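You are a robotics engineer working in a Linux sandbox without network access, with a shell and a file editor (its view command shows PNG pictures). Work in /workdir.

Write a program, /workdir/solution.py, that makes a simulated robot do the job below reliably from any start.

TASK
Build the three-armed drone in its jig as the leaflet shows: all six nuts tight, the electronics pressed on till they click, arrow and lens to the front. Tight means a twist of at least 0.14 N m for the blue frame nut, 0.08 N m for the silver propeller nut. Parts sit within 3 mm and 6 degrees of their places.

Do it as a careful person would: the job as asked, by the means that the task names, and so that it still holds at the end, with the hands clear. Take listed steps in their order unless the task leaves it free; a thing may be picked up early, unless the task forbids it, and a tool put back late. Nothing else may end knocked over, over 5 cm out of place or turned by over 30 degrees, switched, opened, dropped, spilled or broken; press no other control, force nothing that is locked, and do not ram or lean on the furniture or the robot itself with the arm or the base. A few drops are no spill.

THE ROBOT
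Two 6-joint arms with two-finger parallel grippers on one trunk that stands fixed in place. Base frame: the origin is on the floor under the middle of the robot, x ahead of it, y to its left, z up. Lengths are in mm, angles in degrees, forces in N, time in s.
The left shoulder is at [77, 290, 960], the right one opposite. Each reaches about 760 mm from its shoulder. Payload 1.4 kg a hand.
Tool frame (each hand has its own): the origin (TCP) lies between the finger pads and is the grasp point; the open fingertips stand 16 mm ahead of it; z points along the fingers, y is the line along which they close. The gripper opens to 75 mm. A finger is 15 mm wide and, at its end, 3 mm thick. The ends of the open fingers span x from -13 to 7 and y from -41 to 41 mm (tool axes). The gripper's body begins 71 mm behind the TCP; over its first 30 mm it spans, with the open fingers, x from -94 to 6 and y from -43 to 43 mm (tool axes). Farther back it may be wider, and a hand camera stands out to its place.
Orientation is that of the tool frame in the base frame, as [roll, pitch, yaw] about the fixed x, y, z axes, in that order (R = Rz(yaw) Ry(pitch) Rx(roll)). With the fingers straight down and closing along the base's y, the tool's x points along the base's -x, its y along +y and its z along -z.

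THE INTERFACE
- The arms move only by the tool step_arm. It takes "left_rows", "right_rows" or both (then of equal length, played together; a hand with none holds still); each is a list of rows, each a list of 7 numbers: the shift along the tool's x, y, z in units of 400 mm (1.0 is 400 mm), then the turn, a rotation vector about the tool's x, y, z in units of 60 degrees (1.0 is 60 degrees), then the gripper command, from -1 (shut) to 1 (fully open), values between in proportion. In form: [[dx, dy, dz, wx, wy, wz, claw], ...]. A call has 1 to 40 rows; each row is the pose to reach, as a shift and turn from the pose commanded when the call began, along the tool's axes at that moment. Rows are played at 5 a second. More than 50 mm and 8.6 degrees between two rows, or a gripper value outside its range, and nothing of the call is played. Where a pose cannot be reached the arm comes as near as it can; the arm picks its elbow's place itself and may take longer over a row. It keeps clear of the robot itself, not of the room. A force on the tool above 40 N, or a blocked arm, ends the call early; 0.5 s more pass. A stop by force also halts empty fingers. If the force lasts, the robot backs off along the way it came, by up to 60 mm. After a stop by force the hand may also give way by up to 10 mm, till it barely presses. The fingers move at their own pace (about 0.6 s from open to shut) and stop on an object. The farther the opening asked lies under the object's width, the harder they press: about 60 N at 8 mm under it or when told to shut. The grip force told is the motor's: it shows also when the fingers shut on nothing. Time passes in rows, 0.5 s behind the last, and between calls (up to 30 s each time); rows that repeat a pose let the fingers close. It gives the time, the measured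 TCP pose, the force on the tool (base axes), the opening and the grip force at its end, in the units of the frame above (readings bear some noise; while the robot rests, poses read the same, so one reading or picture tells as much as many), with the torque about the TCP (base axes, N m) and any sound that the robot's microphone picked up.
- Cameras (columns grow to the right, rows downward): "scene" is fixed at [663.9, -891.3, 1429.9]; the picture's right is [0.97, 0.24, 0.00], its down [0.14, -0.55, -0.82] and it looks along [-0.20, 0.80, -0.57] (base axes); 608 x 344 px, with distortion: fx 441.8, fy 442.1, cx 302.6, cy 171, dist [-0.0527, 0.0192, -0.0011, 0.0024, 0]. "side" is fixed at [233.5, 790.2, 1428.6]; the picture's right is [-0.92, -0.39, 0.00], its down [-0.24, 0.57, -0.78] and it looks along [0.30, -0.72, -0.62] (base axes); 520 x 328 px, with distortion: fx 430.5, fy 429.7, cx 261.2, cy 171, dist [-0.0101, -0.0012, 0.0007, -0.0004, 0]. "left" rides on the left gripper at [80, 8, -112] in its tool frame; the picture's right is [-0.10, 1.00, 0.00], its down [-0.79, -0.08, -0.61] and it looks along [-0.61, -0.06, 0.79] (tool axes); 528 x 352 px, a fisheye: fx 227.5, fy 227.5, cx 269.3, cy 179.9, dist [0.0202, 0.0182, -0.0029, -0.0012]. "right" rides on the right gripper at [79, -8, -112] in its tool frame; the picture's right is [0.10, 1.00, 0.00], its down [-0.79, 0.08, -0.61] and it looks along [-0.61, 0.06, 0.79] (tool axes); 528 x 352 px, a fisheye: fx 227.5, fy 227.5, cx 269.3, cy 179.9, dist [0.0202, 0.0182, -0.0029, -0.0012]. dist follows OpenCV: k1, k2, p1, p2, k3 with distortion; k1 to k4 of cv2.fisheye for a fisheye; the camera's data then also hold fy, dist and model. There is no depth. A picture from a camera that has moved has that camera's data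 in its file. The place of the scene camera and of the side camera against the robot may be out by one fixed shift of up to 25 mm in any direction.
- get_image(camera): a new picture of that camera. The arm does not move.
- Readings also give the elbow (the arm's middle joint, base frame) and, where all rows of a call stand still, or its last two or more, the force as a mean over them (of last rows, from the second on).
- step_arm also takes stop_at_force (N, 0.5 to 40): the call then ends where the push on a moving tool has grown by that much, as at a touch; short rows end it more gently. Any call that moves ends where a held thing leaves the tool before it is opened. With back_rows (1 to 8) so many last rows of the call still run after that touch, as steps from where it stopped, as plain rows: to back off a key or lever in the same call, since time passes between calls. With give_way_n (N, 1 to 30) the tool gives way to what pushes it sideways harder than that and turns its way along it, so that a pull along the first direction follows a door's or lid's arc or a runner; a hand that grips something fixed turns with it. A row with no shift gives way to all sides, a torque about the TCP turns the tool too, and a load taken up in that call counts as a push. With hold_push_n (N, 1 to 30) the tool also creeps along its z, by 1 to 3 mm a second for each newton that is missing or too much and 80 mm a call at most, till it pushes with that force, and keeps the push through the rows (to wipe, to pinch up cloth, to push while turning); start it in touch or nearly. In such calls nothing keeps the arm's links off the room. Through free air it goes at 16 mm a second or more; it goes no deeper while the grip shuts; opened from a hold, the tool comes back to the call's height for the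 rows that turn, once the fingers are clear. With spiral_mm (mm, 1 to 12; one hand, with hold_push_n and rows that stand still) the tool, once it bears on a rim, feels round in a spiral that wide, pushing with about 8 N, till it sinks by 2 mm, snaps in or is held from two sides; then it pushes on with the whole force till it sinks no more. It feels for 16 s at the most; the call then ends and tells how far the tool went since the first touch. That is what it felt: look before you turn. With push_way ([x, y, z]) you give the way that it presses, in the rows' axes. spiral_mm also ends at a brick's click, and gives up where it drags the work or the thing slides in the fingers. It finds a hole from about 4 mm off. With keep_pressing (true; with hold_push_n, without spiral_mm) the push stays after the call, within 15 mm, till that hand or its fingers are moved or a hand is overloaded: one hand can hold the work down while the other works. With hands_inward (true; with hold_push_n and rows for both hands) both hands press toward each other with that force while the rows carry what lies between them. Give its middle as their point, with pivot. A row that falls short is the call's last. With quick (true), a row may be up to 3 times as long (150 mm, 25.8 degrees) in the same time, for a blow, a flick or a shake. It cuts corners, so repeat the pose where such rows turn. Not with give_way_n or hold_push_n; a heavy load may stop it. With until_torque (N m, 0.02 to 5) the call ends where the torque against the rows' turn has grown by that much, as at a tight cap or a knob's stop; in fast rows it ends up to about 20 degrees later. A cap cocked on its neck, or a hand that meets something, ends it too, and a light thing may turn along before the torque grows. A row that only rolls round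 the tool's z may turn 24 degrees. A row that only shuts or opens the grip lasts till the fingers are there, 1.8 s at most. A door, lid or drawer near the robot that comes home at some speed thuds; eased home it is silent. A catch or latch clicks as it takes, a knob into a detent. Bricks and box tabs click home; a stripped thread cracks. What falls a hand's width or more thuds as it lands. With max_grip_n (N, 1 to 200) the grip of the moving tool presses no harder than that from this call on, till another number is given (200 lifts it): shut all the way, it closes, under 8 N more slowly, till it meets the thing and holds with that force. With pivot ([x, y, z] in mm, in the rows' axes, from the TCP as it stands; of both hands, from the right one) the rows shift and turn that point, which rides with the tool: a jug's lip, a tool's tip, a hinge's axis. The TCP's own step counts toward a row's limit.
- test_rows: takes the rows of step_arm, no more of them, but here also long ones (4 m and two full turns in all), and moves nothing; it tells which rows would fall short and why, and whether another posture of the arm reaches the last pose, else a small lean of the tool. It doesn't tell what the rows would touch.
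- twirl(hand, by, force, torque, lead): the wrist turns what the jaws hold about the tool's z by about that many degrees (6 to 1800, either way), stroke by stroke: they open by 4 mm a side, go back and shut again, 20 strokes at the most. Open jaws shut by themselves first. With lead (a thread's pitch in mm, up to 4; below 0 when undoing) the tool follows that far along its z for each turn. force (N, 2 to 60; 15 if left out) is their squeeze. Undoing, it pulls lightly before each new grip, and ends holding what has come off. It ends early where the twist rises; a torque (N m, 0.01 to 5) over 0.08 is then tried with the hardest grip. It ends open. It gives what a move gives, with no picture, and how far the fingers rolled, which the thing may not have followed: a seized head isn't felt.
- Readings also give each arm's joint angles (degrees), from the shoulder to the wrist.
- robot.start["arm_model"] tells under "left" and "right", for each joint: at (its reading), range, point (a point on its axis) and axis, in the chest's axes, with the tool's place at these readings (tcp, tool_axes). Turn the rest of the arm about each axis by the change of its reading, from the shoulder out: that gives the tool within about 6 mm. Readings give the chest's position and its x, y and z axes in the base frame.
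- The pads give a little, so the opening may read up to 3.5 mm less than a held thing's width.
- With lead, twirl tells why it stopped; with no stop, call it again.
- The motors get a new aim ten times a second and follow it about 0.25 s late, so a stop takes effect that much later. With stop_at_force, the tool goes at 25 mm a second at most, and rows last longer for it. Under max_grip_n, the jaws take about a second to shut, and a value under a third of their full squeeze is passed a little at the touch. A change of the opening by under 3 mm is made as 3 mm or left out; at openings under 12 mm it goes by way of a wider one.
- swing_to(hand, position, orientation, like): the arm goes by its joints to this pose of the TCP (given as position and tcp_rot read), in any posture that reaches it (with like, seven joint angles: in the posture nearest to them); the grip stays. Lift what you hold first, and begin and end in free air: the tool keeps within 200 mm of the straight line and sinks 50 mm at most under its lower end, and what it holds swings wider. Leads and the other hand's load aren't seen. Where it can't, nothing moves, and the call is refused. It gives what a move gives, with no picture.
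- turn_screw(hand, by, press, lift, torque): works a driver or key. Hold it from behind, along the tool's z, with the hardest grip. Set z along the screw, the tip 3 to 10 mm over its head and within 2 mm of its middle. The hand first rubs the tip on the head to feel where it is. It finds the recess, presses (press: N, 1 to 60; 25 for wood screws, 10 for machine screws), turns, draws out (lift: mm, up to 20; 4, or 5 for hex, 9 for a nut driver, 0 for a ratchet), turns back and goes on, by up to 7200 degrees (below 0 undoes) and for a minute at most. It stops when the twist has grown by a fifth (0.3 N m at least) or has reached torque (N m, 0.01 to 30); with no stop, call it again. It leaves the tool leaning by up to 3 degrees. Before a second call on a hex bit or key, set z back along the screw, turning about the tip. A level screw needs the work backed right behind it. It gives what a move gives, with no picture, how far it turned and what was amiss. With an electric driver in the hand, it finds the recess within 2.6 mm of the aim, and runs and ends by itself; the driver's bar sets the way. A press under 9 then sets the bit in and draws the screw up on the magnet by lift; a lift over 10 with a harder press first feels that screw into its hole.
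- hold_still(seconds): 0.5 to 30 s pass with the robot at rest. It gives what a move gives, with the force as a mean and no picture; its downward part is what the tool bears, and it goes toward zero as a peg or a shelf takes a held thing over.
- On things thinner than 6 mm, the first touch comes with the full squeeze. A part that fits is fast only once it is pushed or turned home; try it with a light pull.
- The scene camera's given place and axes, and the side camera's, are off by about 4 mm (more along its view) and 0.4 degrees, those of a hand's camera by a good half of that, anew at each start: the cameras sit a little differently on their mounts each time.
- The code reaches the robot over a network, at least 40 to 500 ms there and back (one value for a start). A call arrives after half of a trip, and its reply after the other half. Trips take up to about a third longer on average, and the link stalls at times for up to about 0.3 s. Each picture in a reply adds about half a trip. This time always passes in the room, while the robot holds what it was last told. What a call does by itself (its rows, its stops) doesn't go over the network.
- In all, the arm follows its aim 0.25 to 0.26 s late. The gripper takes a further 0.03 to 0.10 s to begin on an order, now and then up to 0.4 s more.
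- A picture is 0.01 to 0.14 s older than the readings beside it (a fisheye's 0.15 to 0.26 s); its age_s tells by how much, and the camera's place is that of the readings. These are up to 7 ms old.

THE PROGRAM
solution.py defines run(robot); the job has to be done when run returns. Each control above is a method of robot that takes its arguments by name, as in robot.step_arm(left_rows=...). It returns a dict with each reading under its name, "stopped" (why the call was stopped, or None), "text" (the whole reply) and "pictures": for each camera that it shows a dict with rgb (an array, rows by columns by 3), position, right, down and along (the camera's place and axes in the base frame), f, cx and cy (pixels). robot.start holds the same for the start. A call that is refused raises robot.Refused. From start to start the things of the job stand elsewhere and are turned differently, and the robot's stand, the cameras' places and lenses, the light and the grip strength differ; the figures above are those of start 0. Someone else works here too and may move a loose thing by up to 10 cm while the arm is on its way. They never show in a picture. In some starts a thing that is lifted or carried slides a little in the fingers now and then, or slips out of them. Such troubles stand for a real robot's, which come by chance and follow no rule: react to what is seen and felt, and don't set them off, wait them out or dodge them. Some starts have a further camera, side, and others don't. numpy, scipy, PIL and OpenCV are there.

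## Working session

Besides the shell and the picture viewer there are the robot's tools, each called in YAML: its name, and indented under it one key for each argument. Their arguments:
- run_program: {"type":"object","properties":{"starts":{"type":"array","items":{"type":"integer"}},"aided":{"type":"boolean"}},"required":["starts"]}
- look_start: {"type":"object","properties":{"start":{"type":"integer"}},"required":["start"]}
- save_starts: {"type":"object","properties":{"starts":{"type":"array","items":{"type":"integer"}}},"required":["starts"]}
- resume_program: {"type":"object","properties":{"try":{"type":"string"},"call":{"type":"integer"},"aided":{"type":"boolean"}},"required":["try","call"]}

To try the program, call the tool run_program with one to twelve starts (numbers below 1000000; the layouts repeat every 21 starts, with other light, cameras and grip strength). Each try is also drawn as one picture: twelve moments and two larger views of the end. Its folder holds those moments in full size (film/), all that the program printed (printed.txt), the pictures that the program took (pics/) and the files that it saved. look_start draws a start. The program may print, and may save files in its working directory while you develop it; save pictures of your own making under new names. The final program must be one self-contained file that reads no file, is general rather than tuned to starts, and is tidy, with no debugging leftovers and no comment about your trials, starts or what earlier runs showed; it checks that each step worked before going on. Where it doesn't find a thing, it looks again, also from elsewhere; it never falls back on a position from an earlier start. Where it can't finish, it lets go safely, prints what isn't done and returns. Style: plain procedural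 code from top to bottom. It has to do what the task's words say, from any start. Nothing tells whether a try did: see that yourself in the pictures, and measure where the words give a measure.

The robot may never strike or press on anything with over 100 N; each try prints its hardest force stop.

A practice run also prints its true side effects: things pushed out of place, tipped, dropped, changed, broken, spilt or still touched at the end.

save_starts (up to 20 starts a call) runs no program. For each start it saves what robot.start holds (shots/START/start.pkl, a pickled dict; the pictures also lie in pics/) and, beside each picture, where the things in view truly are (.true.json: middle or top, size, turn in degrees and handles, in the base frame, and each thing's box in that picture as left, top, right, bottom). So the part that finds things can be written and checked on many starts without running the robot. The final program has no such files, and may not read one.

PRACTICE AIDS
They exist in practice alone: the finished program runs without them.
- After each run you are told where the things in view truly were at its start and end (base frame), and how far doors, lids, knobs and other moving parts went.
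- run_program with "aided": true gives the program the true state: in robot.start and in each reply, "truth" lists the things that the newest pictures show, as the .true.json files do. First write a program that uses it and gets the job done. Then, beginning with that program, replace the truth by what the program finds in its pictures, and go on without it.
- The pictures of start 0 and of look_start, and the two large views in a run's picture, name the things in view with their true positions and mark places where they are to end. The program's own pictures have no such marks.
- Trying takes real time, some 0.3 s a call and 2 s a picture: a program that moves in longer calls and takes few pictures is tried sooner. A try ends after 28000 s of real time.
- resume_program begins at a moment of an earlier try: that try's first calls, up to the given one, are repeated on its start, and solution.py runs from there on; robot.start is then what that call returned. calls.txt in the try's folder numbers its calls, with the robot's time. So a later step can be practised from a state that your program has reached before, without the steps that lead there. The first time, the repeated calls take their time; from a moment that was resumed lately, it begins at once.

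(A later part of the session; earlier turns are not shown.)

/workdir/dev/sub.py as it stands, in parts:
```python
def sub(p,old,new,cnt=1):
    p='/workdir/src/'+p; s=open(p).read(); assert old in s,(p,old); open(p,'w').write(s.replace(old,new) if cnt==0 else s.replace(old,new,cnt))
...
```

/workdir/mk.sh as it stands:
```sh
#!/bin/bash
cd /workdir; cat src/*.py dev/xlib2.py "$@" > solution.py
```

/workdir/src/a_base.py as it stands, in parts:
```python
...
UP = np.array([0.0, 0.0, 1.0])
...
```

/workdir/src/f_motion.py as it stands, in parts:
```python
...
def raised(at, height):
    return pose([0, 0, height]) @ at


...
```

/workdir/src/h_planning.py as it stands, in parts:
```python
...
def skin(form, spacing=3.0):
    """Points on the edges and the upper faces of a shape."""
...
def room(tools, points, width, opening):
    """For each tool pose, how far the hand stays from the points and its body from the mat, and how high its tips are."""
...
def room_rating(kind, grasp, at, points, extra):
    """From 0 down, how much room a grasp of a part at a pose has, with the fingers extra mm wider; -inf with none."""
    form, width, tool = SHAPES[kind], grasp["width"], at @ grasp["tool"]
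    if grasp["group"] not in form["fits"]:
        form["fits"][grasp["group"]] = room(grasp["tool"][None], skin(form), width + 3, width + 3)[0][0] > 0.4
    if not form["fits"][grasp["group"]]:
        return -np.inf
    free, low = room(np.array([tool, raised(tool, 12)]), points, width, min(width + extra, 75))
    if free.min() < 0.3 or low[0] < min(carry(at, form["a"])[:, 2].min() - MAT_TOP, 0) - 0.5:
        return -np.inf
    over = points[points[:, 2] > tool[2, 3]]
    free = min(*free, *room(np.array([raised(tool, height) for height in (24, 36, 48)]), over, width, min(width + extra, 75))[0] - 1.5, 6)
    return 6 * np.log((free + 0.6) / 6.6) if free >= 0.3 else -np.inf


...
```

```bash
cd /workdir && cat src/i_handling.py
```

```text
# ---------------------------------------------------------------- taking and putting parts

LEAD_IN = np.array([0.7, 0.5, -1.0, 0.5, 0.5, 0.7])
# How a part may have turned in the fingers (tool axes), how freely it is fitted from there, and how much better it must fit.
SLIDES = [((0, 0, 0), (0.5, 1.5, 0.5), 0.06), *[((0, y, 0), (5, 10, 3), 0.15) for y in (0, -10, 10, -20, 20)],
          *[((x, 0, z), (10, 10, 20), 0.25) for z in (0, -12, 12, -24, 24, -36, 36) for x in (0, -12, 12)]]
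# Places to try round a peg, along and across the hand's heading; the cameras tell the first less well.
SEARCH = [(0, 0), (1.3, 0), (-1.3, 0), (0, 0), (2.2, 0.8), (-2.2, -0.8), (0, 1.2), (0, -1.2)]


def refit_held(job, views, part):
    """Corrects a held part's pose in the fingers, also where it has slid. Only a second view tells its distance well."""
    form, tool, axes = SHAPES[part["kind"]], views[0]["tool"], views[0]["at"][:3, :3]
    others, prior, pinch = bodies(job, near=tool[:3, 3]), tool @ part["grip"], carry(tool, [1, 0, 11])
    at, share = fit(views[:1], form, prior, [0.5, 0.5, 0.1, 1, 0.3, 0.3], others, (3, 2, 1.5), pinch, prior, axes)
    for turn, turns, gain in SLIDES:
        if share < 0.9 * part["share"]:
            start = slide(views[0], form, about(pinch, turn=tool[:3, :3] @ turn) @ prior, 11, others)
            slid, more = fit(views[:1], form, start, [1.2, 0.7, 1.2, *turns], others, (5, 4, 3, 2, 1.5), pinch, prior, tool[:3, :3])
            if more > share + gain:
                at, share = slid, more
                say("    slid", gap(inverse(tool) @ at, inverse(tool) @ prior), share)  #DBG
    part["share"] = min(max(share, 0.55), 0.95 * part["share"] + 0.05 * share)
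    if len(views) > 1:
        ray, best, views[1]["near"] = unit(pinch - views[0]["at"][:3, 3]), (0, at), views[1]["near"][:1] + views[0]["near"]
        for shift in (0, -2, 2, -4, 4):
            trial, _ = fit(views, form, pose(shift * ray) @ at, [0.4, 0.4, 2, 0.7, 0.5, 0.5], others, (3, 2, 1.5), pinch, at, axes)
            good, count = (m[0, 0] for m in adjust([(views[1], [])], [(form, trial, [freedom(pinch, np.zeros(6))])], others, (1.5,)))
            score = good * count / (count + 15) - 0.01 * abs(shift)
            best = (score, trial) if score > best[0] else best
        say("    depth", best[0], count, (best[1] - at)[:3, 3] @ ray)  #DBG
        at = best[1] if best[0] > 0.15 else at
    part["grip"] = inverse(tool) @ at
    say("    held", gap(part["grip"], inverse(tool) @ prior), share)  #DBG


def tip_height(tool):
    return carry(tool, [[7, 0, 15], [-5, 0, 15]])[:, 2].min()


def descend(job, hand, at, height=16.0, lead=0.0, **options):
    """Comes down slowly onto a pose; with a lead, each joint turns the same way at the end, whatever its friction."""
    way = line(above(hand, at, height), at, 2.5)
    for k, share in enumerate(lead * np.clip(1 - np.arange(len(way)) / 5, 0, 1)):
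        way[k] = tool_for(hand, joints_for(hand, way[k])[0] + share * LEAD_IN)
    return move(job, hand, line(wish(job, hand), way[0], 12) + way + [at], **options)


def reach_round(job, hand, part, grasp):
    """Brings the open fingers round a part, touching the mat once for its height. Gives the last view."""
    trim, drop, ground = np.array([0, 0, -2.5]), None, ground_under(job, part["at"][:3, 3])
    flat = carry(part["at"], SHAPES[part["kind"]]["a"])[:, 2].min() < MAT_TOP + 2.5 and lean(part["at"]) < 2.5
    if flat:
        ground = carry(part["at"], SHAPES[part["kind"]]["a"])[:, 2].min()
    hover, slant = 14, 1 - (part["at"] @ grasp["tool"])[2, 2] ** 2
    for attempt in range(7):
        goal = part["at"] @ grasp["tool"]
        clear = tip_height(goal) - ground
        touch = not hover and flat and clear < (12 if drop is None else 2)
        descend(job, hand, pose(np.r_[trim[:2], -clear - 10] if touch else trim) @ above(hand, goal, hover), 26 if touch else 16)
        view = snap(job, hand)
        drop = ground - tip_height(view["tool"]) if touch else drop
        if abs(drop or 0) > 7:
            raise Setback(f"the fingers stop on something beside the {part['kind']}")
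        place_view(job, view, raised(view["tool"], drop or 0))
        part["share"] = refit(job, part, [view], [2, 2, 0.1 + slant, 0.5, 0.5, 2] if flat else [3, 3, 2, 1, 1, 2], 6)
        miss = gap(above(hand, part["at"] @ grasp["tool"], hover), view["tool"])[:3]
        say("  miss", miss, part["share"], drop, clear)  #DBG
        if part["share"] < 0.3:
            raise Setback(f"the {part['kind']} is not where it was")
        off = np.abs([miss @ np.cross(view["tool"][:3, 1], UP), miss @ view["tool"][:3, 1], miss[2] * (clear >= 2)])
        if not hover and (off < np.array([1.5 + 2.5 * slant, 1.8, 1.0]) + 0.25 * attempt).all():
            return view
        trim = trim + (np.r_[0.6 * miss[:2], -drop] if touch else 0.6 * miss)
        hover *= off[1] > 4
    raise Setback(f"the fingers do not get round the {part['kind']}")


def take(job, hand, part, grasp, alike):
    """Picks a part up with a grasp, and from then on counts it as held with an alike one."""
    arm, before = job[hand], part["at"]
    park(job, other(hand))
    travel(job, hand, above(hand, part["at"] @ grasp["tool"], 45), min(grasp["width"] + 14, 75))
    share = refit(job, part, [observe(job, hand)], [6, 6, 1.5, 1, 1, 5], 14)
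    say("take", part["kind"], hand, grasp["name"], share, gap(part["at"], before), part["at"][:3, 3])  #DBG
    truth(job, part["at"][:3, 3])  #DBG
    if share < 0.45 or np.linalg.norm(gap(part["at"], before)[:2]) > 12:
        raise Setback(f"the {part['kind']} is not where it was")
    seen = inverse(reach_round(job, hand, part, grasp)["tool"]) @ part["at"] @ grasp["tool"]
    move(job, hand, [0, 0], max_grip_n=200)
    say("  width", arm["width"], gap(seen, np.eye(4)))  #DBG
    if not (0.3 if grasp["rough"] else 0.9) * grasp["width"] - 3 < arm["width"] < grasp["width"] + 3:
        raise Setback(f"the fingers did not close on the {part['kind']}")
    grip = pose(seen[:3, 3] * [1, 0, 1], turn_of(seen) * [0, 1, 0]) @ inverse(alike["tool"])
    part.update(state="held", grip=grip, width=arm["width"])
    arm["held"] = part
    slide_to(job, hand, above(hand, true_pose(job, hand), 20), 5)
    if not grasp["rough"]:
        refit_held(job, [snap(job, hand)], part)


def let_go(job, hand):
    arm, part = job[hand], job[hand]["held"]
    part.update(state="loose", at=true_pose(job, hand) @ part["grip"])
    arm["held"] = None
    back_off(job, hand)


def back_off(job, hand):
    """Stops bearing on anything, opens the fingers a little and raises them."""
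    at, opening = true_pose(job, hand), min(job[hand]["width"] + 9 * (job[hand]["opening"] == 0 and job[hand]["width"] > 1.5), 75)
    move(job, hand, [at, at, opening, opening], max_grip_n=200)
    slide_to(job, hand, above(hand, at, 35), 5)


def put_down(job, hand, stage):
    """Sets the held part down on the mat, and notes that it has to be found anew."""
    part = job[hand]["held"]
    at = stage @ inverse(part["grip"])
    park(job, other(hand))
    travel(job, hand, above(hand, at, 16))
    descend(job, hand, raised(at, -9), 20)
    say("  put down", gap(true_pose(job, hand), at), job[hand]["force"])  #DBG
    let_go(job, hand)
    forget(job, part, stage[:3, 3])


def comb(job, hand, part, tools):
    """Draws the tips of shut fingers over the ground along a way that moves a part."""
    say("COMB", part["kind"], hand, carry(inverse(part["at"]), carry(tools[0], [1, 0, 15])), lean(tools[0] @ pose(turn=[0, 180, 0])))  #DBG
    park(job, other(hand))
    travel(job, hand, above(hand, tools[0], 45), 0)
    descend(job, hand, above(hand, tools[0], 22), 14)
    view, before = observe(job, hand), part["at"]
    if refit(job, part, [view], [6, 6, 1.5, 2, 2, 5], 14) > 0.3 and np.linalg.norm(gap(part["at"], before)[:2]) < 12:
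        tools = pose((gap(part["at"], before) + gap(true_pose(job, hand), view["tool"]))[:3] * [1, 1, 0]) @ tools
        descend(job, hand, raised(tools[0], -5), 26)
        say("  comb down", gap(true_pose(job, hand), tools[0]), gap(part["at"], before))  #DBG
        snap(job, hand)  #DBG
        move(job, hand, list(raised(tools, -3)))
        say("  combed", gap(true_pose(job, hand), tools[-1]), job[hand]["force"])  #DBG
        snap(job, hand)  #DBG
    back_off(job, hand)
    forget(job, part, part["at"][:3, 3])


def look_both(job, hand):
    """Pictures of a hand's camera and of the other one, fitted to the jig, the drone and what the hand holds."""
    views, part = [snap(job, hand), snap(job, other(hand))], job[hand]["held"]
    if sight(job, views) < 0.45 and sight(job, views, True) < 0.45:
        raise Setback("the drone does not look as it should")
    if part:
        refit_held(job, views, part)
    say("    drone", gap(inverse(job["jig"]) @ job["parts"][0]["at"], np.eye(4)))  #DBG
    return views


def misfit(job, hand, seat, slant=np.eye(4)):
    """Shift and turn that would bring the held part onto its seat, as the cameras show both, and the part's place."""
    part = job[hand]["held"]
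    at = look_both(job, hand)[0]["tool"] @ part["grip"]
    miss = offset(part["kind"], at, slant @ raised(goal_of(seat), seat["rest"]))
    say("  misfit", job["robot"].n, miss, "F", job[hand]["force"], "lag", gap(job[hand]["read"], job[hand]["aim"])[:3], "at", carry(inverse(job["jig"]), at[:3, 3]))  #DBG
    return miss, at[:3, 3]


def line_up(job, hand, seat, slant=np.eye(4)):
    """Holds the part right over its seat, with the other hand watching. Gives the wish that would seat it."""
    height, part = seat["entry"] + 4.5, job[hand]["held"]
    at = raised(slant @ goal_of(seat) @ inverse(part["grip"]), seat["rest"] + height - 2.5)
    travel(job, hand, above(hand, at, 22))
    watch = best_watch(job, hand, part, raised(at, -2))
    if watch is not None:
        travel(job, other(hand), watch, 75)
        say("  watch", watch[:3, 3], gap(true_pose(job, other(hand)), watch))  #DBG
    for gain in (1.0, 0.7, 0.5):
        descend(job, hand, at, 20, 1)
        miss, place = misfit(job, hand, seat, slant)
        miss[2] += height
        at = about(place, gain * miss[:3], gain * miss[3:]) @ wish(job, hand)
        if np.linalg.norm(miss[:2]) < 1.5 and np.abs(miss[2:]).max() < 1.5:
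            break
    return raised(at, -height)


def onto_peg(job, hand, seat):
    """Lowers the held part onto its peg, hop by hop where it stays on the tip. Gives the last misfit."""
    home, entry, entered = line_up(job, hand, seat), seat["entry"], False
    across = unit(home[:3, 1] * [1, 1, 0])
    for along, aside in SEARCH:
        if not entered:
            descend(job, hand, raised(home, entry - 4.5), 25, 1)
            miss, place = misfit(job, hand, seat)
        if entered or miss[2] > 2.2 - entry:
            if entered:
                slide_to(job, hand, raised(home, 12), 2.5)
            slide_to(job, hand, raised(home, -3.5), 2.5, 1)
            miss, place = misfit(job, hand, seat)
            entered = miss[2] > 12 - entry
        if is_down(seat, miss):
            break
        shift = miss[:3] * [1, 1, 0] + (along * np.cross(across, UP) + aside * across) * (not entered)
        home = about(place, 0.7 * shift, 0.7 * miss[3:] * UP) @ home
    return miss


def into_pocket(job, hand, seat, choice):
    """Dips a corner of the held part into its pocket, pushes it into the pocket's corner and levels it. Gives the misfit."""
    part, goal, (a, b), ways = job[hand]["held"], raised(goal_of(seat), seat["rest"]), POCKETS[seat["kind"]][2:], []
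    points = obstacles(job)
    for x, y in itertools.product((1, -1), repeat=2):
        corner, way, turn = carry(goal, [x * a, y * b, 0]), goal[:3, :3] @ [x, y, 0], goal[:3, :3] @ np.degrees([-y / b, x / a, 0])
        tool = raised(about(corner, -1.7 * way, turn) @ goal @ inverse(part["grip"]), seat["entry"] - 2)
        free = min(*room(tool[None], points, part["width"], part["width"])[0], 5) + reach_rating(hand, tool, 25, 3)
        ways.append((free, corner, way, turn))
    _, corner, way, turn = sorted(ways, key=lambda entry: -entry[0])[choice % 3]
    say("  corner", [round(w[0], 1) for w in ways], way)  #DBG
    descend(job, hand, raised(line_up(job, hand, seat, about(corner, -1.7 * way, turn)), seat["entry"] - 5), 25, 1)
    at, shares = true_pose(job, hand), [*np.linspace(0, 1, 8), 1]
    move(job, hand, [pushed(hand, at, corner, 2.2 * share * way - 1.2 * UP) for share in shares])
    at = true_pose(job, hand)
    move(job, hand, [pushed(hand, about(corner, turn=-share * turn) @ at, corner, (2 - 1.5 * share) * way - (1 + 3 * share) * UP)
                     for share in shares])
    return misfit(job, hand, seat)[0]


def is_down(seat, miss):
    return miss[2] > -min(3.5, 0.5 * seat["entry"]) and np.linalg.norm(miss[:2]) < 3


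def insert(job, hand, seat):
    """Brings the held part down on its seat, and presses it home if it has to click."""
    clicks = job["clicks"]
    for attempt in range(5 if seat["kind"] in POCKETS else 2):
        miss = into_pocket(job, hand, seat, attempt) if seat["kind"] in POCKETS else onto_peg(job, hand, seat)
        if seat["clicks"] and job["clicks"] == clicks and (is_down(seat, miss) or np.linalg.norm(miss[:2]) < 1.2):
            press(job, hand, seat)
            miss = miss if job["clicks"] > clicks else misfit(job, hand, seat)[0]
        if job["clicks"] > clicks or is_down(seat, miss):
            return
    raise Setback(f"the {seat['kind']} does not go onto its seat")


# ---------------------------------------------------------------- pressing parts home

def pinch_at(point, yaw, pitch):
    return tool_at(point, yaw, pitch) @ pose([-1.2 - 3 * np.sin(np.radians(pitch)), 0, 4 - 16])


def hold_down(job, hand):
    """Takes hold of a motor and bears on it, so that a push on the nose does not tip the drone."""
    points, beside = obstacles(job), true_pose(job, other(hand))[None]
    motors = [carry(part["at"], [82, 0, 18]) for part in job["built"] if part["kind"] == "arm"]
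    tools = np.array([pinch_at(motor, bearing(hand, motor) + yaw, pitch)
                      for motor in motors for yaw in range(-105, 106, 15) for pitch in range(-10, 51, 10)])
    free = np.minimum(apart(hand, tools, beside), apart(hand, raised(tools, 40), beside))
    rating = reach_rating(hand, tools, 40, 8) + np.minimum(free, 50) / 5 + 5 * -tools[:, 2, 2]
    for k in np.argsort(-rating)[:np.isfinite(rating).sum()]:
        if room(np.array([raised(tools[k], height) for height in (0, 15, 30)]), points, 27, 40)[0].min() > 1.5 \
                and route(job, hand, above(hand, tools[k], 40), 40):
            say("  hold", k // 105, free[k], rating[k])  #DBG
            travel(job, hand, above(hand, tools[k], 40), 40)
            descend(job, hand, raised(tools[k], -2), 30)
            move(job, hand, [0, 0], max_grip_n=200)
            at = true_pose(job, hand)
            if 18 < job[hand]["width"] < 28:
                move(job, hand, [pushed(hand, at, motors[k * len(motors) // len(tools)], -force * UP) for force in (*range(2, 13, 2), 12)])
            state(job, hand, "  holding")  #DBG
            return


def press(job, hand, seat):
    """Pushes straight down on a seat, harder and harder, until there is a click."""
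    point, nose = goal_of(seat)[:3, 3], seat["place"][0] < -55
    if nose:
        hold_down(job, other(hand))
    at, force, played, clicks = true_pose(job, hand), 2, True, job["clicks"]
    while played and force < 30 and job["clicks"] == clicks:
        played = move(job, hand, [pushed(hand, at, point, -(force + more) * UP) for more in (1, 2, 3, 3)])
        force += 3
        say("  press", force, gap(true_pose(job, hand), at), job[hand]["force"])  #DBG
    move(job, hand, [pushed(hand, at, point, -less * UP) for less in (*range(force * played, 2, -3), 2, 2)])
    say("  unloaded", gap(true_pose(job, hand), at), job[hand]["force"])  #DBG
    if nose and job[other(hand)]["opening"] == 0:
        back_off(job, other(hand))


def press_on_top(job, seat):
    """Presses a part that rests on its seat with the tips of shut fingers."""
    part, ways = seat["part"], []
    top, points = carry(part["at"], [0, 0, SHAPES[part["kind"]]["a"][:, 2].max()]), obstacles(job, part)
    for hand in HANDS:
        tools = np.array([tool_at(top, bearing(hand, top) + yaw, pitch) @ pose([-1 - 6 * np.tanh(pitch / 8), 0, -15])
                          for yaw in (0, -30, 30, -60, 60) for pitch in range(0, 51, 10)])
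        rating = reach_rating(hand, tools, 30, 8) + np.minimum(room(tools, points, 0, 0)[0], 5) + 10 * -tools[:, 2, 2]
        ways.append((rating.max(), hand, tools[rating.argmax()]))
    _, hand, tool = max(ways, key=lambda entry: entry[0])
    say("TOP PRESS", hand)  #DBG
    park(job, other(hand))
    travel(job, hand, above(hand, tool, 30), 0)
    descend(job, hand, raised(tool, 8), 20, 1)
    miss = gap(tool, observe(job, hand)["tool"])[:3] * [1, 1, 0]
    descend(job, hand, pose(miss - 5 * UP) @ tool, 28, 1)
    press(job, hand, seat)
    slide_to(job, hand, above(hand, true_pose(job, hand), 35), 5)


# ---------------------------------------------------------------- tightening nuts

def best_stroke(job, part, place):
    """The hand and the tool poses, 5 degrees apart, of the longest clockwise stroke round a nut."""
    level = [dict(p, at=goal_of(p["seat"])) if p["kind"] == "plate" else p for p in job["parts"] if p is not part]
    points, best = obstacles(dict(job, parts=level)), (-np.inf, None, None)
    points = points[np.linalg.norm(points - place, axis=1) < 220]
    for hand in HANDS:
        for pitch in range(0, 56, 5):
            tools = np.array([pinch_at(place + 8.5 * UP, bearing(hand, place) + yaw, pitch) for yaw in range(150, -151, -5)])
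            usable = np.minimum(ease(hand, tools), ease(hand, raised(tools, 12)) + 4) > 10
            usable[usable] = np.min(room(tools[usable], points, 15, 27), 0) > 1.5
            for first, last in np.flatnonzero(np.diff(np.r_[0, usable, 0])).reshape(-1, 2):
                count = min(last - first, 39)
                first = np.clip(11, first, last - count)
                if count > 5 and count - pitch / 5 > best[0]:
                    best = (count - pitch / 5, hand, tools[first:first + count])
    return best[1:]


def tighten(job, seat, part):
    """Runs a nut down stroke by stroke, and slowly at the end, until it stands against the twist asked for."""
    place = goal_of(seat)[:3, 3]
    hand, stroke = best_stroke(job, part, place)
    if hand is None:
        raise Setback(f"no room to turn the {part['kind']}")
    say("stroke", hand, len(stroke) * 5, lean(stroke[0] @ pose(turn=[0, 180, 0])))  #DBG
    park(job, other(hand))
    travel(job, hand, above(hand, stroke[0], 30), 27)
    view = observe(job, hand)
    stroke = pose(goal_of(seat)[:3, 3] - place - gap(view["tool"], true_pose(job, hand))[:3] / 2) @ stroke
    marks = np.linspace(0, len(stroke) - 1, len(stroke) // 4 + 2).round().astype(int)
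    descend(job, hand, raised(stroke[0], -1), 25)
    say("  at nut", gap(true_pose(job, hand), stroke[0]))  #DBG
    arm, turned, k, twists, played = job[hand], 0, 0, [0], True
    while min(twists[-2:]) < seat["twist"]:
        if k >= len(stroke) - 2:
            move(job, hand, [27, *stroke[marks[-2::-1]]], quick=True)
            k = 0
        if played and max(twists[-2:]) < 0.5 * seat["twist"]:
            played = move(job, hand, [0] * int(k == 0) + list(stroke[marks[marks > k]]), quick=True, max_grip_n=seat["squeeze"],
                          until_torque=0.6 * seat["twist"])
        else:
            played = move(job, hand, [0] * int(k == 0) + list(stroke[k + 1:k + 3]), max_grip_n=seat["squeeze"])
        reached = max(np.argmin([np.linalg.norm(gap(at, wish(job, hand))[3:]) for at in stroke]), k + 1)
        turned, k = turned + 5 * (reached - k), reached
        twists.append(arm["torque"][2])
        say("  stroke", turned, k, "w", arm["width"], "T", arm["torque"], "F", arm["force"], gap(true_pose(job, hand), stroke[k]))  #DBG
        if arm["width"] < 10 or turned > 14 * 360:
            raise Setback(f"the {part['kind']} does not get tight")
    back_off(job, hand)
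    return hand
```

```bash
cd /workdir && cat src/j_survey.py src/k_build.py
```

```text
# ---------------------------------------------------------------- looking round

def begin(robot):
    """The job's record: the hands, the model of their errors, and the parts found so far."""
    job = dict(robot=robot, clicks=0, jig=None, parts=[], lost=[], clutter=np.zeros((0, 3)), model=np.r_[0, 0, 0, ERRORS, ERRORS],
               doubt=np.diag(np.r_[30, 30, 8, ERRORS_SPREAD, ERRORS_SPREAD] ** 2), left={}, right={})
    take_readings(job, robot.start)
    for hand in HANDS:
        picture = robot.start["pictures"][hand]
        job[hand].update(aim=job[hand]["read"], opening=75.0, held=None, mount=find_mount(job, hand, picture), lens=make_view(picture))
        level = tool_at(SHOULDER[hand] + [390, 0, -110])
        learn(job, lambda model: (level, true_pose(job, hand, level, model)), np.diag([2, 2, 1, 1e4, 1e4, 1e4]))
    return job


def nearer_hand(point):
    return HANDS[bool(point[1] < 0)]


def look_at(job, hand, point, distance=270, twist=0, pitch=-5):
    """Takes a hand to where its camera shows a point clear of the fingers, about as asked, and takes a picture."""
    asked = [(d, slant, t, p) for d in range(distance, 560, 25) for slant in (10, 18, 25) for t in (twist, twist / 2, 0)
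             for p in range(-20, 46, 5)]
    asked.sort(key=lambda a: (a[0] - distance) / 4 + abs(a[1] - 14) + abs(a[2] - twist) + abs(a[3] - pitch))
    for d, slant, t, p in asked:
        at = tool_at(point, bearing(hand, point) + t, p) @ pose(
            [d * np.sin(np.radians(slant)) - 80, 0, 112 - d * np.cos(np.radians(slant))])
        if at[2, 3] > MAT_TOP + 115 and ease(hand, at) > 10:
            break
    park(job, other(hand))
    travel(job, hand, at, 75)
    return snap(job, hand)


def set_jig(job, at):
    seat = dict(base=dict(at=at), place=(0, 0, 0), yaw=0)
    job.update(jig=at, parts=[dict(kind="lower plate", state="fitted", at=at, seat=seat, play=[1.5, 1.5, 0.3, 0.6, 0.6, 1.2])])


def spot_jig(job, point):
    """Looks at a point; tells the jig's likeliest pose in that picture and the share of its edges found there."""
    stand = merged([(SHAPES["jig"], np.eye(4)), (SHAPES["lower plate"], np.eye(4))])
    view, best = look_at(job, nearer_hand(point), [*point, MAT_TOP], 320), (0, None)
    mask_out(view, view["near"])
    for score, at in search([view], stand, np.eye(4), pose([*point, MAT_TOP + 1]), (250, 250), range(0, 360, 8), 2):
        for turn in (0, 180):
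            at = at @ pose(turn=[0, 0, turn])
            share = fit([view], stand, slide(view, stand, at, 36, rolls=(-5, -2.5, 0, 2.5, 5)), [12, 12, 12, 5, 5, 5],
                        reaches=(8, 6, 4, 3, 2, 1.5), pivot=view["tool"][:3, 3], prior=at)[1]
            say("jig?", score, share, at[:3, 3], heading(at))  #DBG
            best = (share, at) if share > best[0] else best
    return best


def find_jig(job):
    """Looks for the jig from several places. Tells whether it was found."""
    for point in ([450, 60], [450, -60], [430, 300], [430, -300], [600, 150], [600, -150], [280, 100], [280, -100]):
        share, at = spot_jig(job, point)
        if share > 0.6 and np.linalg.norm(at[:2, 3] - point) > 100:
            share, at = spot_jig(job, at[:2, 3])
        if share > 0.7:
            job["model"][:3] = at[0, 3], at[1, 3], heading(at)
            set_jig(job, at)
            return True
    return False


def survey(job, spots=((-70, 170), (-330, -165, 0, 165, 330)), **more):
    """Pictures of the whole mat and its surroundings."""
    points = [carry(job["jig"], [x, y, 0]) for k, y in enumerate(spots[1]) for x in spots[0][::(-1) ** k]]
    views = []
    for hand in HANDS:
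        for point in points:
            if nearer_hand(point) == hand:
                views.append(look_at(job, hand, point, **more))
                sight(job, views[-1:])
    return views


def calibrate(job):
    """Learns the jig's place and the arms' errors from pictures of the jig, taken in different postures."""
    views = []
    for hand in HANDS:
        for k, (distance, twist, pitch) in enumerate(((270, 0, 0), (240, 75, -5), (240, -75, -5), (240, 0, 40))):
            views.append(look_at(job, hand, carry(job["jig"], [20, 0, 0]), distance, twist, pitch))
            sight(job, views[-1:], wide=k < 3)
            set_jig(job, jig_pose(job["model"]))
    job["doubt"][:3], job["doubt"][:, :3] = 0, 0
    for view in views:
        if view["seen"] is not None:
            place_view(job, view, job["jig"] @ view["seen"])
    return [view for view in views if view["seen"] is not None]


def table_area(job):
    return job["jig"] @ pose([52, 0, -1]), (240, 430)


def find_clutter(job, views):
    """Notes where wood lies on the mat that is not the jig: the plate's rest."""
    area = job["jig"] @ pose([*MAT_MIDDLE, 7])
    wood = cv2.morphologyEx(colour_map(views, "wood", area, MAT_HALF - 8), cv2.MORPH_OPEN, np.ones((2, 2)))
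    job["clutter"] = carry(area, level_grid(MAT_HALF - 8)[wood > 0.5])


def look_for(job, point, **more):
    """Looks for the missing parts round a point, from one place and then from others."""
    views = []
    for twist in (0, 50, -50):
        if any(missing(job, kind) for kind in KIT):
            views.append(look_at(job, nearer_hand(point), [*point[:2], MAT_TOP], twist=twist, **more))
            sight(job, views[-1:])
            find_parts(job, views, pose([*point[:2], MAT_TOP]), (160, 160))


def look_again(job, wanted):
    """Looks for lost parts where they were last and then, as long as one is wanted, everywhere."""
    while job["lost"]:
        look_for(job, job["lost"].pop(), distance=240)
    for spots, twist in ((((-70, 170), (-330, -165, 0, 165, 330)), 30), (((-120, 40, 200), (-370, -220, -70, 70, 220, 370)), -30)):
        if wanted():
            find_parts(job, survey(job, spots, distance=230, twist=twist), *table_area(job))


def loose(job, kind):
    return [part for part in job["parts"] if part["kind"] == kind and part["state"] == "loose"]


# ---------------------------------------------------------------- the leaflet's steps
# A seat: the kind of part, which earlier part bears it (0 is the lower plate) and its place and heading there,
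# how high over that the part rests until it is pressed or turned home, and how much higher it first meets the seat.

TIGHT = [0.3, 0.3, 0.4, 0.3, 0.3, 0.3]


def seat_for(kind, on, place, yaw=0, rest=0.0, entry=0.0, play=TIGHT, clicks=False, **more):
    return dict(kind=kind, on=on, place=place, yaw=yaw, rest=rest, entry=entry, play=play, clicks=clicks, part=None, **more)


def leaflet(base):
    seats = [
        *[seat_for("arm", 0, (*stud, 30.7), yaw, entry=24, play=TIGHT[:5] + [2]) for stud, yaw in zip(STUDS, (90, -90, 0))],
        seat_for("plate", 0, (0, 0, 40), entry=14.5, play=[0.4, 0.4, 1.5, 0.5, 10, 0.5]),
        *[seat_for("frame nut", 0, (*stud, 42.5), rest=5.5, entry=6.3, play=[0.3, 0.3, 10, 1, 1, 1], over=4, squeeze=200, twist=0.24) for stud in STUDS],
        *[seat_for(kind, 4, (*POCKETS[kind][:2], 3), rest=1.5, entry=4, clicks=True) for kind in ("battery", "controller", "camera", "receiver")],
        seat_for("antenna", 4, (-78, -21, 6.5), rest=2, entry=7, clicks=True),
        seat_for("GPS", 4, (38, -19, 27.7), rest=1.2, entry=6.7, clicks=True),
        *[seat_for("propeller", on, (82, 0, 26.3), 90, entry=19, play=[0.4, 0.4, 0.5, 1, 1, 360]) for on in (1, 2, 3)],
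        *[seat_for("propeller nut", on, (82, 0, 34.3), rest=5, entry=5, play=[0.3, 0.3, 10, 1, 1, 1], over=13 + on, squeeze=22, twist=0.15) for on in (1, 2, 3)]]
    for seat in seats:
        seat["base"] = dict(at=goal_of(seats[seat["on"] - 1])) if seat["on"] else base
    return seats


def last_seat(job, kind):
    return [seat for seat in job["seats"] if seat["kind"] == kind][-1]


def pick(job, part, way):
    """Picks a part up as a carry says."""
    say("PLAN", part["kind"], way[3], way[0], way[4][2, 3] > 760, way[1]["name"], way[4][:2, 3])  #DBG
    job["target"] = part
    take(job, way[3], part, *way[1:3])


def restage(job, part, way):
    pick(job, part, way)
    put_down(job, *way[3:])


def free_up(job, part):
    """If a part is hard to pick up, moves a neighbour that bars the way, or combs the part. Tells whether it did."""
    rating = access(job, part)
    if rating > -22:
        return False
    near = [p for p in job["parts"] if p["state"] == "loose" and 0 < np.linalg.norm(gap(p["at"], part["at"])[:3]) < 230]
    for better, neighbour in sorted(((access(job, part, p), p) for p in near), key=lambda entry: -entry[0]):
        way = best_stage(job, neighbour, last_seat(job, neighbour["kind"]))[0] if better > rating + 8 else None
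        if way:
            restage(job, neighbour, way)
            return True
    hand, tools = best_comb(job, part) if part["kind"] == "propeller" or rating == -np.inf else (None, None)
    if hand:
        comb(job, hand, part, tools)
    return hand is not None


def make_room(job):
    """Brings the parts nearer that would be hard to pick up when their turn has come, while the drone is not yet in the way."""
    for _ in range(12):
        look_again(job, lambda: any(missing(job, kind) for kind in KIT))
        rated = [(access(by_then(job, last_seat(job, p["kind"])), p), p) for p in job["parts"] if p["state"] == "loose"]
        for later, part in sorted(rated, key=lambda entry: entry[0]):
            if later < -22 or later < min(access(job, part) - 4, -8):
                say("HARD", part["kind"], later, access(job, part))  #DBG
                if free_up(job, part):
                    break
                way = best_stage(job, part, last_seat(job, part["kind"]))[0]
                if way:
                    restage(job, part, way)
                    break
        else:
            return


def fetch(job, seat):
    """Picks up a part for a seat, by way of a handier place if need be. Gives the hand that holds it."""
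    kind = seat["kind"]
    for staged in range(6):
        look_again(job, lambda: not loose(job, kind))
        if not loose(job, kind):
            raise Setback(f"no loose {kind} is to be seen")
        astray = [part for part in loose(job, kind) if np.linalg.norm(gap(part["at"], goal_of(seat))[:3]) < 25]
        ways = [(best_way(kind, part["at"], goals_of(seat), obstacles(job, part)), part) for part in astray or loose(job, kind)]
        way, part = max(ways, key=lambda entry: entry[0][0] if entry[0] else -np.inf)
        rating, exact = way[0] if way else -np.inf, True
        for _, candidate in ways if rating < -7 and (staged == 0 or not way) else ():
            first, onward = best_stage(job, candidate, seat)
            if first and min(onward, first[0] + 8) - 4 > rating:
                way, part, rating, exact = first, candidate, min(onward, first[0] + 8) - 4, False
        if rating < -14 and staged < 3 and free_up(job, part):
            continue
        if not way:
            raise Setback(f"no way to reach the {kind}")
        if exact:
            pick(job, part, way)
            if kind == "propeller":
                seat["yaw"] = heading(inverse(seat["base"]["at"]) @ way[4] @ way[2]["tool"] @ part["grip"])
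            return way[3]
        restage(job, part, way)
    raise Setback(f"the {kind} cannot be brought within easy reach")


def is_seated(job, hand, seat, part, rest):
    """Looks, if need be from several places, whether a part sits on its seat, and notes where it is. None if it is not seen."""
    goal, best, views = raised(goal_of(seat), rest), (0, None), look_both(job, hand)
    starts = {"plate": [about([-7, 0, 0], turn=[0, tip, 0]) for tip in (0, -4.5, -9)],
              "propeller": [pose(turn=yaw * UP) for yaw in range(0, 180, 9)]}.get(part["kind"], [np.eye(4)])
    slack = [1.5, 1.5, 2, 1.5, 2.5, 8 if part["kind"] == "propeller" else 2]
    for twist in (None, 50, -50, 0):
        if twist is not None:
            views = views[-1:] + [look_at(job, hand, goal[:3, 3], 200, twist)]
            sight(job, views[-1:])
        best = max([best] + [fit_part(job, part, goal @ start, views, slack) for start in starts], key=lambda entry: entry[0])
        miss = offset(part["kind"], goal if best[1] is None else best[1], goal)
        say("CHECK", part["kind"], best[0], miss)  #DBG
        truth(job, goal[:3, 3], {"frame nut": "blue", "propeller nut": "silver", "propeller": "orange"}.get(part["kind"], part["kind"]))  #DBG
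        seated = np.linalg.norm(miss[:3]) < 3 and np.abs(miss[3:]).max() < 4 + max(seat["play"][3:5])
        if best[0] > 0.4 and seated:
            break
    part["at"] = best[1] if best[0] > 0.4 else goal
    return seated if best[0] > 0.4 else None


def press_home(job):
    """Presses the electronics again, the last one first, until as many clicks hold as there are of them."""
    seats = [seat for seat in job["seats"] if seat["clicks"] and seat["part"]]
    for seat in seats[-1:] + seats[::-1]:
        if job["clicks"] < len(seats):
            press_on_top(job, seat)
    if job["clicks"] < len(seats):
        print("Not all of the electronics were heard to click.")
    job["clicks"] = len(seats)


def fill(job, seat):
    """Puts a part on a seat, unless one is there already, and makes it fast."""
    if seat["part"] is None:
        hand = fetch(job, seat)
        part, clicks = job[hand]["held"], job["clicks"]
        dump(job, "held%d" % (len(job["built"]) - 1))  #DBG
        insert(job, hand, seat)
        let_go(job, hand)
        job["target"] = None
        if not is_seated(job, hand, seat, part, seat["rest"] * (job["clicks"] == clicks)) and job["clicks"] == clicks:
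            raise Setback(f"the {part['kind']} is not on its seat")
        part.update(state="fitted", seat=seat, play=seat["play"])
        seat["part"] = part
    if "twist" in seat:
        dump(job, "rest%d" % (len(job["built"]) - 1))  #DBG
        hand = tighten(job, seat, seat["part"])
        under = job["built"][seat["over"]]
        if under["kind"] == "plate":
            under.update(at=goal_of(under["seat"]), play=TIGHT)
        else:
            is_seated(job, hand, under["seat"], under, 0)
        if is_seated(job, hand, seat, seat["part"], 0) is False:
            raise Setback(f"the {seat['kind']} has not run all the way down")
    press_home(job)


def recover(job):
    """After a setback: sets down what is held, clears the hands, and has the part in question looked for anew."""
    for hand in HANDS:
        part = job[hand]["held"]
        if part:
            slide_to(job, hand, above(hand, true_pose(job, hand), 35), 5)
            put_down(job, hand, part["at"])
        elif true_pose(job, hand)[2, 3] < MAT_TOP + 130:
            back_off(job, hand)
    if job.get("target") is not None and any(p is job["target"] for p in job["parts"]):
        forget(job, job["target"], job["target"]["at"][:3, 3])
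    job["target"] = None


def assemble(job):
    """Goes through the leaflet's steps, trying each several times, as far as it gets."""
    for seat in job["seats"][len(job["built"]) - 1:]:
        seat["base"] = job["built"][seat["on"]]
        dump(job, "seat%d" % (len(job["built"]) - 1))  #DBG
        for attempt in range(5):
            try:
                if attempt:
                    recover(job)
                fill(job, seat)
                job["built"].append(seat["part"])
                break
            except Setback as reason:
                print(f"Setback: {reason}.")
                say("SETBACK", reason, job["robot"].n)  #DBG
        else:
            return


def run(robot):
    robot = Timed(robot)  #DBG
    job = begin(robot)
    if not find_jig(job):
        print("Not done: the jig was not found.")
        return
    views = calibrate(job) + survey(job)
    find_parts(job, views, *table_area(job))
    find_clutter(job, views)
    job.update(built=job["parts"][:1], seats=leaflet(job["parts"][0]))
    assemble(job)
    left = [seat["kind"] for seat in job["seats"][len(job["built"]) - 1:]]
    recover(job)
    for hand in HANDS:
        park(job, hand)
    print("Not fitted: " + ", ".join(left) + "." if left else "The drone is built.")
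    robot.report()  #DBG
```

```bash
cd /workdir && cat src/g_finding.py && cat dev/sm.py dev/lay.py && cat dev/sub.py
```

```text
# ---------------------------------------------------------------- finding things by their colours

# Ranges of hue, saturation and value.
COLOURS = {"wood": (32, 47, 0.17, 0.5, 115, 999), "blue": (208, 229, 0.38, 1, 75, 999), "navy": (231, 255, 0.3, 1, 35, 999),
           "purple": (256, 290, 0.3, 1, 60, 999), "red": (-12, 12, 0.42, 1, 60, 999), "orange": (13, 29, 0.6, 1, 130, 999),
           "yellow": (43, 58, 0.52, 1, 85, 999), "green": (100, 165, 0.3, 1, 40, 999), "white": (-20, 340, 0, 0.15, 178, 999),
           "dark": (-20, 340, 0, 0.4, 0, 90), "metal": (-20, 340, 0, 0.27, 75, 205)}
CELL = 2.0


def has_colour(rgb, name):
    hue, saturation, value = np.moveaxis(cv2.cvtColor(np.float32(rgb), cv2.COLOR_RGB2HSV), -1, 0)
    a, b, c, d, e, f = COLOURS[name]
    return ((hue - a) % 360 <= b - a) & (c <= saturation) & (saturation <= d) & (e <= value) & (value <= f)


def colour_mask(view, name):
    """The pixels of a colour; metal is told from the mat by being a little warmer than its surroundings."""
    if name not in view:
        rgb = cv2.GaussianBlur(view["rgb"], (0, 0), 1.0 if name == "metal" else 0.6)
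        view[name] = has_colour(rgb, name)
        if name == "metal":
            warmth = tint_image(view, True)[..., 2]
            view[name] &= warmth > np.clip(cv2.medianBlur(np.uint8(warmth + 50), 45), 35, 60) - 34.0
            view[name] &= cv2.dilate(warmth, np.ones((3, 3))) < 75
    return np.float32(view[name])


def level_grid(half):
    return np.pad(np.moveaxis(np.mgrid[-half[0]:half[0] + 0.1:CELL, -half[1]:half[1] + 0.1:CELL], 0, -1), ((0, 0), (0, 0), (0, 1)))


def top_view(form, rest):
    """A resting shape as seen from above: for its main colours their name, height and cells, and all of its cells."""
    floor = level_grid([CELL * (np.linalg.norm(carry(rest, form["a"])[:, :2], axis=1).max() // CELL + 5)] * 2)
    far, body, part = (m.reshape(floor.shape[:2]) for m in cast([(form, rest)], 1e5 * UP, unit(floor.reshape(-1, 3) - 1e5 * UP))[:3])
    layers = [(name, has_colour(form["colour"][part], name) & (body >= 0)) for name in COLOURS]
    layers = [(name, own) for name, own in layers if own.sum() > (0.9 if name == "metal" else 0.1) * (body >= 0).sum()]
    return [(name, np.median(1e5 - far[own]), np.float32(own)) for name, own in layers], np.float32(body >= 0)


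def colour_map(views, name, area, half):
    """How much the views show a colour at each cell of a level area around a pose."""
    cells, total, weights = carry(area, level_grid(half)), 0, 1e-4
    for view in views:
        to = view["at"][:3, 3] - cells[::3, ::3]
        sharp = (to[..., 2] / np.linalg.norm(to, axis=-1) ** 3 * view["f"][0] ** 2) ** 1.5
        both = cv2.warpAffine(np.float32(np.dstack([project(view, cells[::3, ::3]), sharp])), 3 * np.eye(2, 3), cells.shape[1::-1],
                              borderMode=cv2.BORDER_REPLICATE)
        weight = both[..., 2] * cv2.remap(view["free"], both[..., :2], None, cv2.INTER_LINEAR)
        total, weights = total + weight * sample(colour_mask(view, name), both[..., :2]), weights + weight
    return np.float32(total / weights)


def mask_out(view, known):
    """Takes the pixels that known things cover out of the view's free ones."""
    if "free" not in view:
        pixels = pixel_grid(view, 2)
        view.update(rays=unproject(view, pixels), free=np.float32(in_picture(view, pixel_grid(view, 1), 1)))
    high, wide = view["free"].shape
    clear = np.float32(cast(known, view["at"][:3, 3], view["rays"])[1] < 0).reshape((high + 1) // 2, -1)
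    view["free"] *= cv2.resize(cv2.erode(clear, np.ones((3, 3))), (wide, high), interpolation=cv2.INTER_NEAREST)


def search(views, form, rest, area, half, yaws, count):
    """The poses in an area at which a shape's colours match the views best, with their scores."""
    layers, whole = top_view(form, rest)
    maps = [colour_map(views, name, raised(area, height), half) for name, height, own in layers]
    ring = cv2.dilate(whole, np.ones((9, 9))) - cv2.dilate(whole, np.ones((3, 3)))
    best = turn = -np.ones_like(maps[0])
    for yaw in yaws:
        spin = cv2.getRotationMatrix2D((len(whole) // 2,) * 2, float(yaw), 1)
        patterns = [cv2.warpAffine(own / own.sum() - 0.8 * ring / ring.sum() - 0.3 * (whole - own) / whole.sum(), spin, own.shape)
                    for name, height, own in layers]
        scores = [cv2.filter2D(seen, -1, pattern, borderType=cv2.BORDER_CONSTANT) for seen, pattern in zip(maps, patterns)]
        score = (np.mean(scores, 0) + np.min(scores, 0)) / 2
        best, turn = np.maximum(score, best), np.where(score > best, yaw, turn)
    peaks = np.argwhere((best == cv2.dilate(best, np.ones((9, 9)))) & (best > 0.1))
    peaks = sorted(map(tuple, peaks), key=lambda cell: -best[cell])[:count]
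    return [(best[cell], area @ pose([*(np.array(cell) * CELL - half), 0], [0, 0, turn[cell]]) @ rest) for cell in peaks]


def fit_part(job, part, at, views, slack, span=0):
    """The share of a standing part's edges that the views show near a pose, and the pose at which they do."""
    form = SHAPES[part["kind"]]
    others = bodies(job, part, near=at[:3, 3]) + carried(job, views[-1]) + [(SHAPES["table"], job["jig"])]
    start = slide(views[-1], form, at, span, others) if span else at
    return fit(views, form, start, slack, others, (5, 3, 2, 1.5) if span else (3, 2, 1.5), carry(at, form["middle"].mean(0)), at)[::-1]


def refit(job, part, views, slack, span=0):
    """Corrects a standing part's pose from views. Tells what share of its edges is where it should be."""
    share, at = fit_part(job, part, part["at"], views, slack, span)
    if share > 0.3:
        part["at"] = at
    return share


def best_views(views, form, at):
    """The three views that show a shape best, the best one last."""
    points = carry(at, form["middle"])

    def worth(view):
        to = view["at"][:3, 3] - points
        return np.mean(sample(view["free"], project(view, points)) * to[:, 2] / np.linalg.norm(to, axis=1) ** 3)
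    ranked = sorted(views, key=worth)[-3:]
    return [view for view in ranked if worth(view) >= 0.3 * worth(ranked[-1])]


def missing(job, kind):
    return KIT[kind] - sum(part["kind"] == kind for part in job["parts"])


def confirm(job, kind, at, views):
    """The part near a pose, or turned on the spot, that fits the best views best, and the share of its edges found."""
    form, best = SHAPES[kind], (0, None)
    views, middle = best_views(views, form, at), carry(at, (form["a"].min(0) + form["a"].max(0)) / 2)
    slack = [4, 4, 6, 4, 4, 8] if kind == "plate" else [4, 4, 0.7, 1, 1, 8]
    for yaw in {"plate": (0, 180), "camera": (0, 90, 180, 270), "controller": (0, 90, 180, 270), "receiver": (0, 90)}.get(kind, (0,)):
        for height in (0, 6) if kind == "plate" else (0,):
            trials = [dict(kind=kind, state="loose", at=about(middle, height * UP, yaw * UP) @ at) for view in views]
            share = np.mean([refit(job, part, [view], slack, 5) for part, view in zip(trials, views)])
            best = (share, trials[-1]) if share > best[0] else best
    return best


def find_parts(job, views, area, half):
    """Looks in the views for the parts whose place is not known."""
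    for view in views:
        view.pop("free", None)
        mask_out(view, view["near"] + bodies(job) + carried(job, view))
    for kind in KIT:
        if missing(job, kind):
            form, yaws = SHAPES[kind], range(0, 360 // SYMMETRY.get(kind, 1), 8 if kind in ("arm", "plate", "propeller") else 15)
            found = search(views, form, np.eye(4), area, half, yaws, missing(job, kind) + (7 if kind == "propeller nut" else 2))
            found = [(score, *confirm(job, kind, at, views)) for score, at in found if score > 0.4 * found[0][0]]
            for score, share, part in sorted(found, key=lambda entry: -entry[0] - 2 * entry[1]):
                apart = share > 0.3 and all(np.linalg.norm(p["at"][:3, 3] - part["at"][:3, 3]) > 14 for p in job["parts"] if p["kind"] == kind)
                take = missing(job, kind) and apart and score + 2 * share > 1.45 + 0.35 * form["faint"]
                if part: say("  found" if take else "     no", kind, score, share, part["at"][:3, 3], heading(part["at"]), lean(part["at"]))  #DBG
                if take:
                    job["parts"].append(part)
                    for view in views:
                        mask_out(view, [(form, part["at"])])
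# short summary of runs: sm.py 029 [starts]
import sys,glob,re
for d in sorted(glob.glob(f'/workdir/runs/{sys.argv[1]}_start*'),key=lambda d:int(d.split('start')[1])):
    if len(sys.argv)>2 and d.split('start')[1] not in sys.argv[2:]: continue
    out=[]; n=0
    try: L=open(d+'/log.txt').read().split('\n')
    except Exception: continue
    for l in L:
        w=l.split()
        if l.startswith('DUMP seat'): out.append('\n %s@%s t%d:'%(w[1][4:],w[2],float(w[4])))
        elif l.startswith('PLAN'): m=re.match(r'PLAN (.*) (left|right) (\S+) (True|False)',l); out.append(' %s %s%s%s'%(m[1].replace('propeller','prop'),m[2][0].upper(),round(float(m[3])),'' if m[4]=='True' else '(stage)'))
        elif l.startswith('  misfit'): out.append('.')
        elif l.startswith('  press'): out.append('p')
        elif l.startswith('    slid'): out.append('~')
        elif l.startswith('stroke'): out.append(' stroke %s%s'%(w[1][0].upper(),w[2]))
        elif l.startswith('TIGHT'): out.append(' '+' '.join(w[1:]))
        elif l.startswith('RAKE'): out.append(' rake')
        elif l.startswith('CHECK'): m=re.search(r'([\d.]+) \[',l); out.append(' ck%s'%m[1])
        elif l.startswith('SETBACK'): out.append(' [!'+l[8:].replace('the ','')+']')
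        elif l.startswith('OUTLIER'): out.append('o')
        elif l.startswith('HEARD'):
            for k in ('click','thud','crack','left the tool'):
                if k in l: out.append(' <%s %s>'%(k,w[1]))
        elif l.startswith('TIME'): out.append('\n '+' '.join(w[:6]))
    print('==',d.split('/')[-1],''.join(out))
def layout(s):
    f=glob.glob(f'/workdir/runs/034_start{s}/seat0_*.pkl')
    if f:
        job=pickle.load(open(f[0],'rb'))
    else:
        parts,jig=pickle.load(open(f'/tmp/found{s}.pkl','rb')); job=dict(clutter=np.zeros((0,3)),lost=[]); set_jig(job,jig)
        job['parts']+=[p for p in parts if p['kind']!='lower plate']
    job.update(built=job['parts'][:1],seats=leaflet(job['parts'][0])); return job
def radius(p): return min(np.linalg.norm((p['at'][:3,3]-SHOULDER[h])[:2]) for h in HANDS)
def draw(job,txt=''):
    im=np.full((480,800,3),128,np.uint8); jig=job['jig']
    P=lambda p:np.int32(np.c_[400-p[:,1]*0.8,660-p[:,0]*0.8])
    cv2.polylines(im,[P(carry(jig,np.c_[rect(*np.c_[MAT_MIDDLE-MAT_HALF,MAT_MIDDLE+MAT_HALF].ravel()),np.zeros(4)]))],True,(90,90,90),1)
    for form,at in bodies(job):
        for so in form['solids']: cv2.fillConvexPoly(im,cv2.convexHull(P(carry(at,so['v']))),so['colour'].tolist() if form is not SHAPES['propeller nut'] else (255,255,255))
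    for h in HANDS:
        for r,c in((620,(0,255,0)),(690,(255,255,0)),(750,(255,0,0))): cv2.circle(im,tuple(P(SHOULDER[h][None])[0].tolist()),int(r*0.8),c,1)
    cv2.putText(im,txt,(30,460),0,1,(255,255,255),2); return im
def sub(p,old,new,cnt=1):
    p='/workdir/src/'+p; s=open(p).read(); assert old in s,(p,old); open(p,'w').write(s.replace(old,new) if cnt==0 else s.replace(old,new,cnt))
def cut(p,a,b,new):
    p='/workdir/src/'+p; s=open(p).read(); i=s.index(a); j=s.index(b,i) if b else len(s); open(p,'w').write(s[:i]+new+s[j:])
```

```bash
cd /workdir && python - <<'E'
exec(open('dev/sub.py').read())
sub('h_planning.py','''        form["fits"][grasp["group"]] = room(grasp["tool"][None], skin(form), width + 3, width + 3)[0][0] > 0.4''',
'''        form["fits"][grasp["group"]] = room(raised(grasp["tool"], 1000)[None], skin(form) + 1000 * UP, width + 3, width + 3)[0][0] > 0.4''')
E
./mk.sh && (timeout 550 python /tmp/p2.py 0 3 4 5 9 11 2>&1 | cut -c1-500 > /tmp/o1.txt & timeout 550 python /tmp/p2.py 0 13 15 16 17 18 19 2>&1 | cut -c1-500 > /tmp/o2.txt; wait; cat /tmp/o1.txt /tmp/o2.txt)
```

```text
3 37 controller r698 r -9 k0 p52 ->(419,241); prop nut r517 r 2 k0 p0 ->(395,-38); || 20 s; arm r367 r -7 k1 p37; arm r423 r 3 k0 p10 ->(321,-106); prop r591 r -11 k1 p34 ->(374,-137)
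4 42 GPS r681 r -2 k0 p52 ->(394,-1); receiver r708 l -26 k2 p54 ->(353,-120); prop nut r565 r 1 k0 p28 ->(393,38); controller r617 l 1 k0 p40 ->(393,-161); || 26 s; camera r423 r 5 k0 p0 ->(317,-84); prop r679 r -8 k0 p52
5 65 COMB propeller r695 r p48; prop nut r652 l -1 k0 p50 ->(415,99); COMB propeller r695 l p45; COMB propeller r695 r p48; COMB propeller r695 l p45; COMB propeller r695 r p48; COMB propeller r695 l p45; COMB propeller r695 r p48; COMB propeller r695 l p45; COMB propeller r695 r p48; COMB propeller r695 l p45; COMB propeller r695 r p48; || 51 s; camera r376 r 5 k0 p10 ->(359,76); !!no way to reach the propeller
9 18 COMB propeller r690 l p45; || 5 s; controller r597 l -6 k0 p31; prop r690 l -9 k0 p52 ->(414,148)
11 41 antenna r641 l 1 k0 p43 ->(353,-50); battery r690 l -18 k4 p52 ->(392,149); prop nut r499 r 3 k0 p10 ->(413,49); || 23 s; plate r435 l 1 k1 p0 ->(573,259); prop r617 r -11 k1 p37 ->(353,-130)
13 36 prop r391 r 1 k0 p20 ->(356,39); controller r690 r -15 k2 p52 ->(336,80); frame nut r384 r 4 k0 p0 ->(415,-140); prop nut r616 r 0 k0 p37 ->(494,-280); || 27 s; plate r458 l -2 k0 p0 ->(600,209)
15 22 prop nut r681 r -9 k0 p52 ->(473,-230); || 8 s; controller r603 l -0 k0 p31 ->(395,50); prop r566 r -11 k1 p31 ->(493,-269)
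16 29 prop nut r687 r -13 k0 p52 ->(414,99); || 9 s; arm r319 r 4 k1 p0 ->(399,-54); arm r460 r 4 k1 p0 ->(394,-67); battery r677 l -7 k2 p52 ->(373,119); controller r494 l 5 k0 p10 ->(394,-60)
17 76 COMB propeller r746 r p54; prop nut r599 r 1 k0 p34 ->(444,150); prop nut r652 l -3 k0 p48 ->(404,110); prop nut r498 r 3 k0 p10 ->(404,30); COMB propeller r698 r p42; || 29 s; arm r422 r 4 k1 p0 ->(441,-12); arm r498 r 3 k0 p10 ->(424,-36); plate r440 l -2 k1 p34 ->(405,-118); controller r575 r 3 k0 p28 ->(384,150); prop r559 r -1 k0 p34 ->(365,150); prop r698 r -12 k0 p52 ->(444,-69); !!no way to reach the propeller
18 46 COMB propeller r740 l p51; prop nut r434 l 5 k0 p0 ->(412,414); prop nut r526 l 3 k0 p0 ->(454,513); camera r295 l 5 k0 p10 ->(426,224); || 30 s; arm r424 l 3 k0 p0 ->(279,488); plate r219 l 2 k0 p0 ->(346,617); controller r238 l 5 k0 p0 ->(383,498); prop r677 l -14 k1 p50 ->(412,526); !!no way to reach the propeller
19 26 prop nut r675 l -4 k0 p48 ->(413,99); prop r395 r 3 k0 p0 ->(392,-59); || 10 s; arm r305 r 3 k1 p0 ->(346,49); controller r526 l 4 k0 p20 ->(374,139); receiver r567 l -2 k0 p20 ->(393,139); prop r608 r -12 k1 p40 ->(373,-119); !!no loose propeller nut is to be seen
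```

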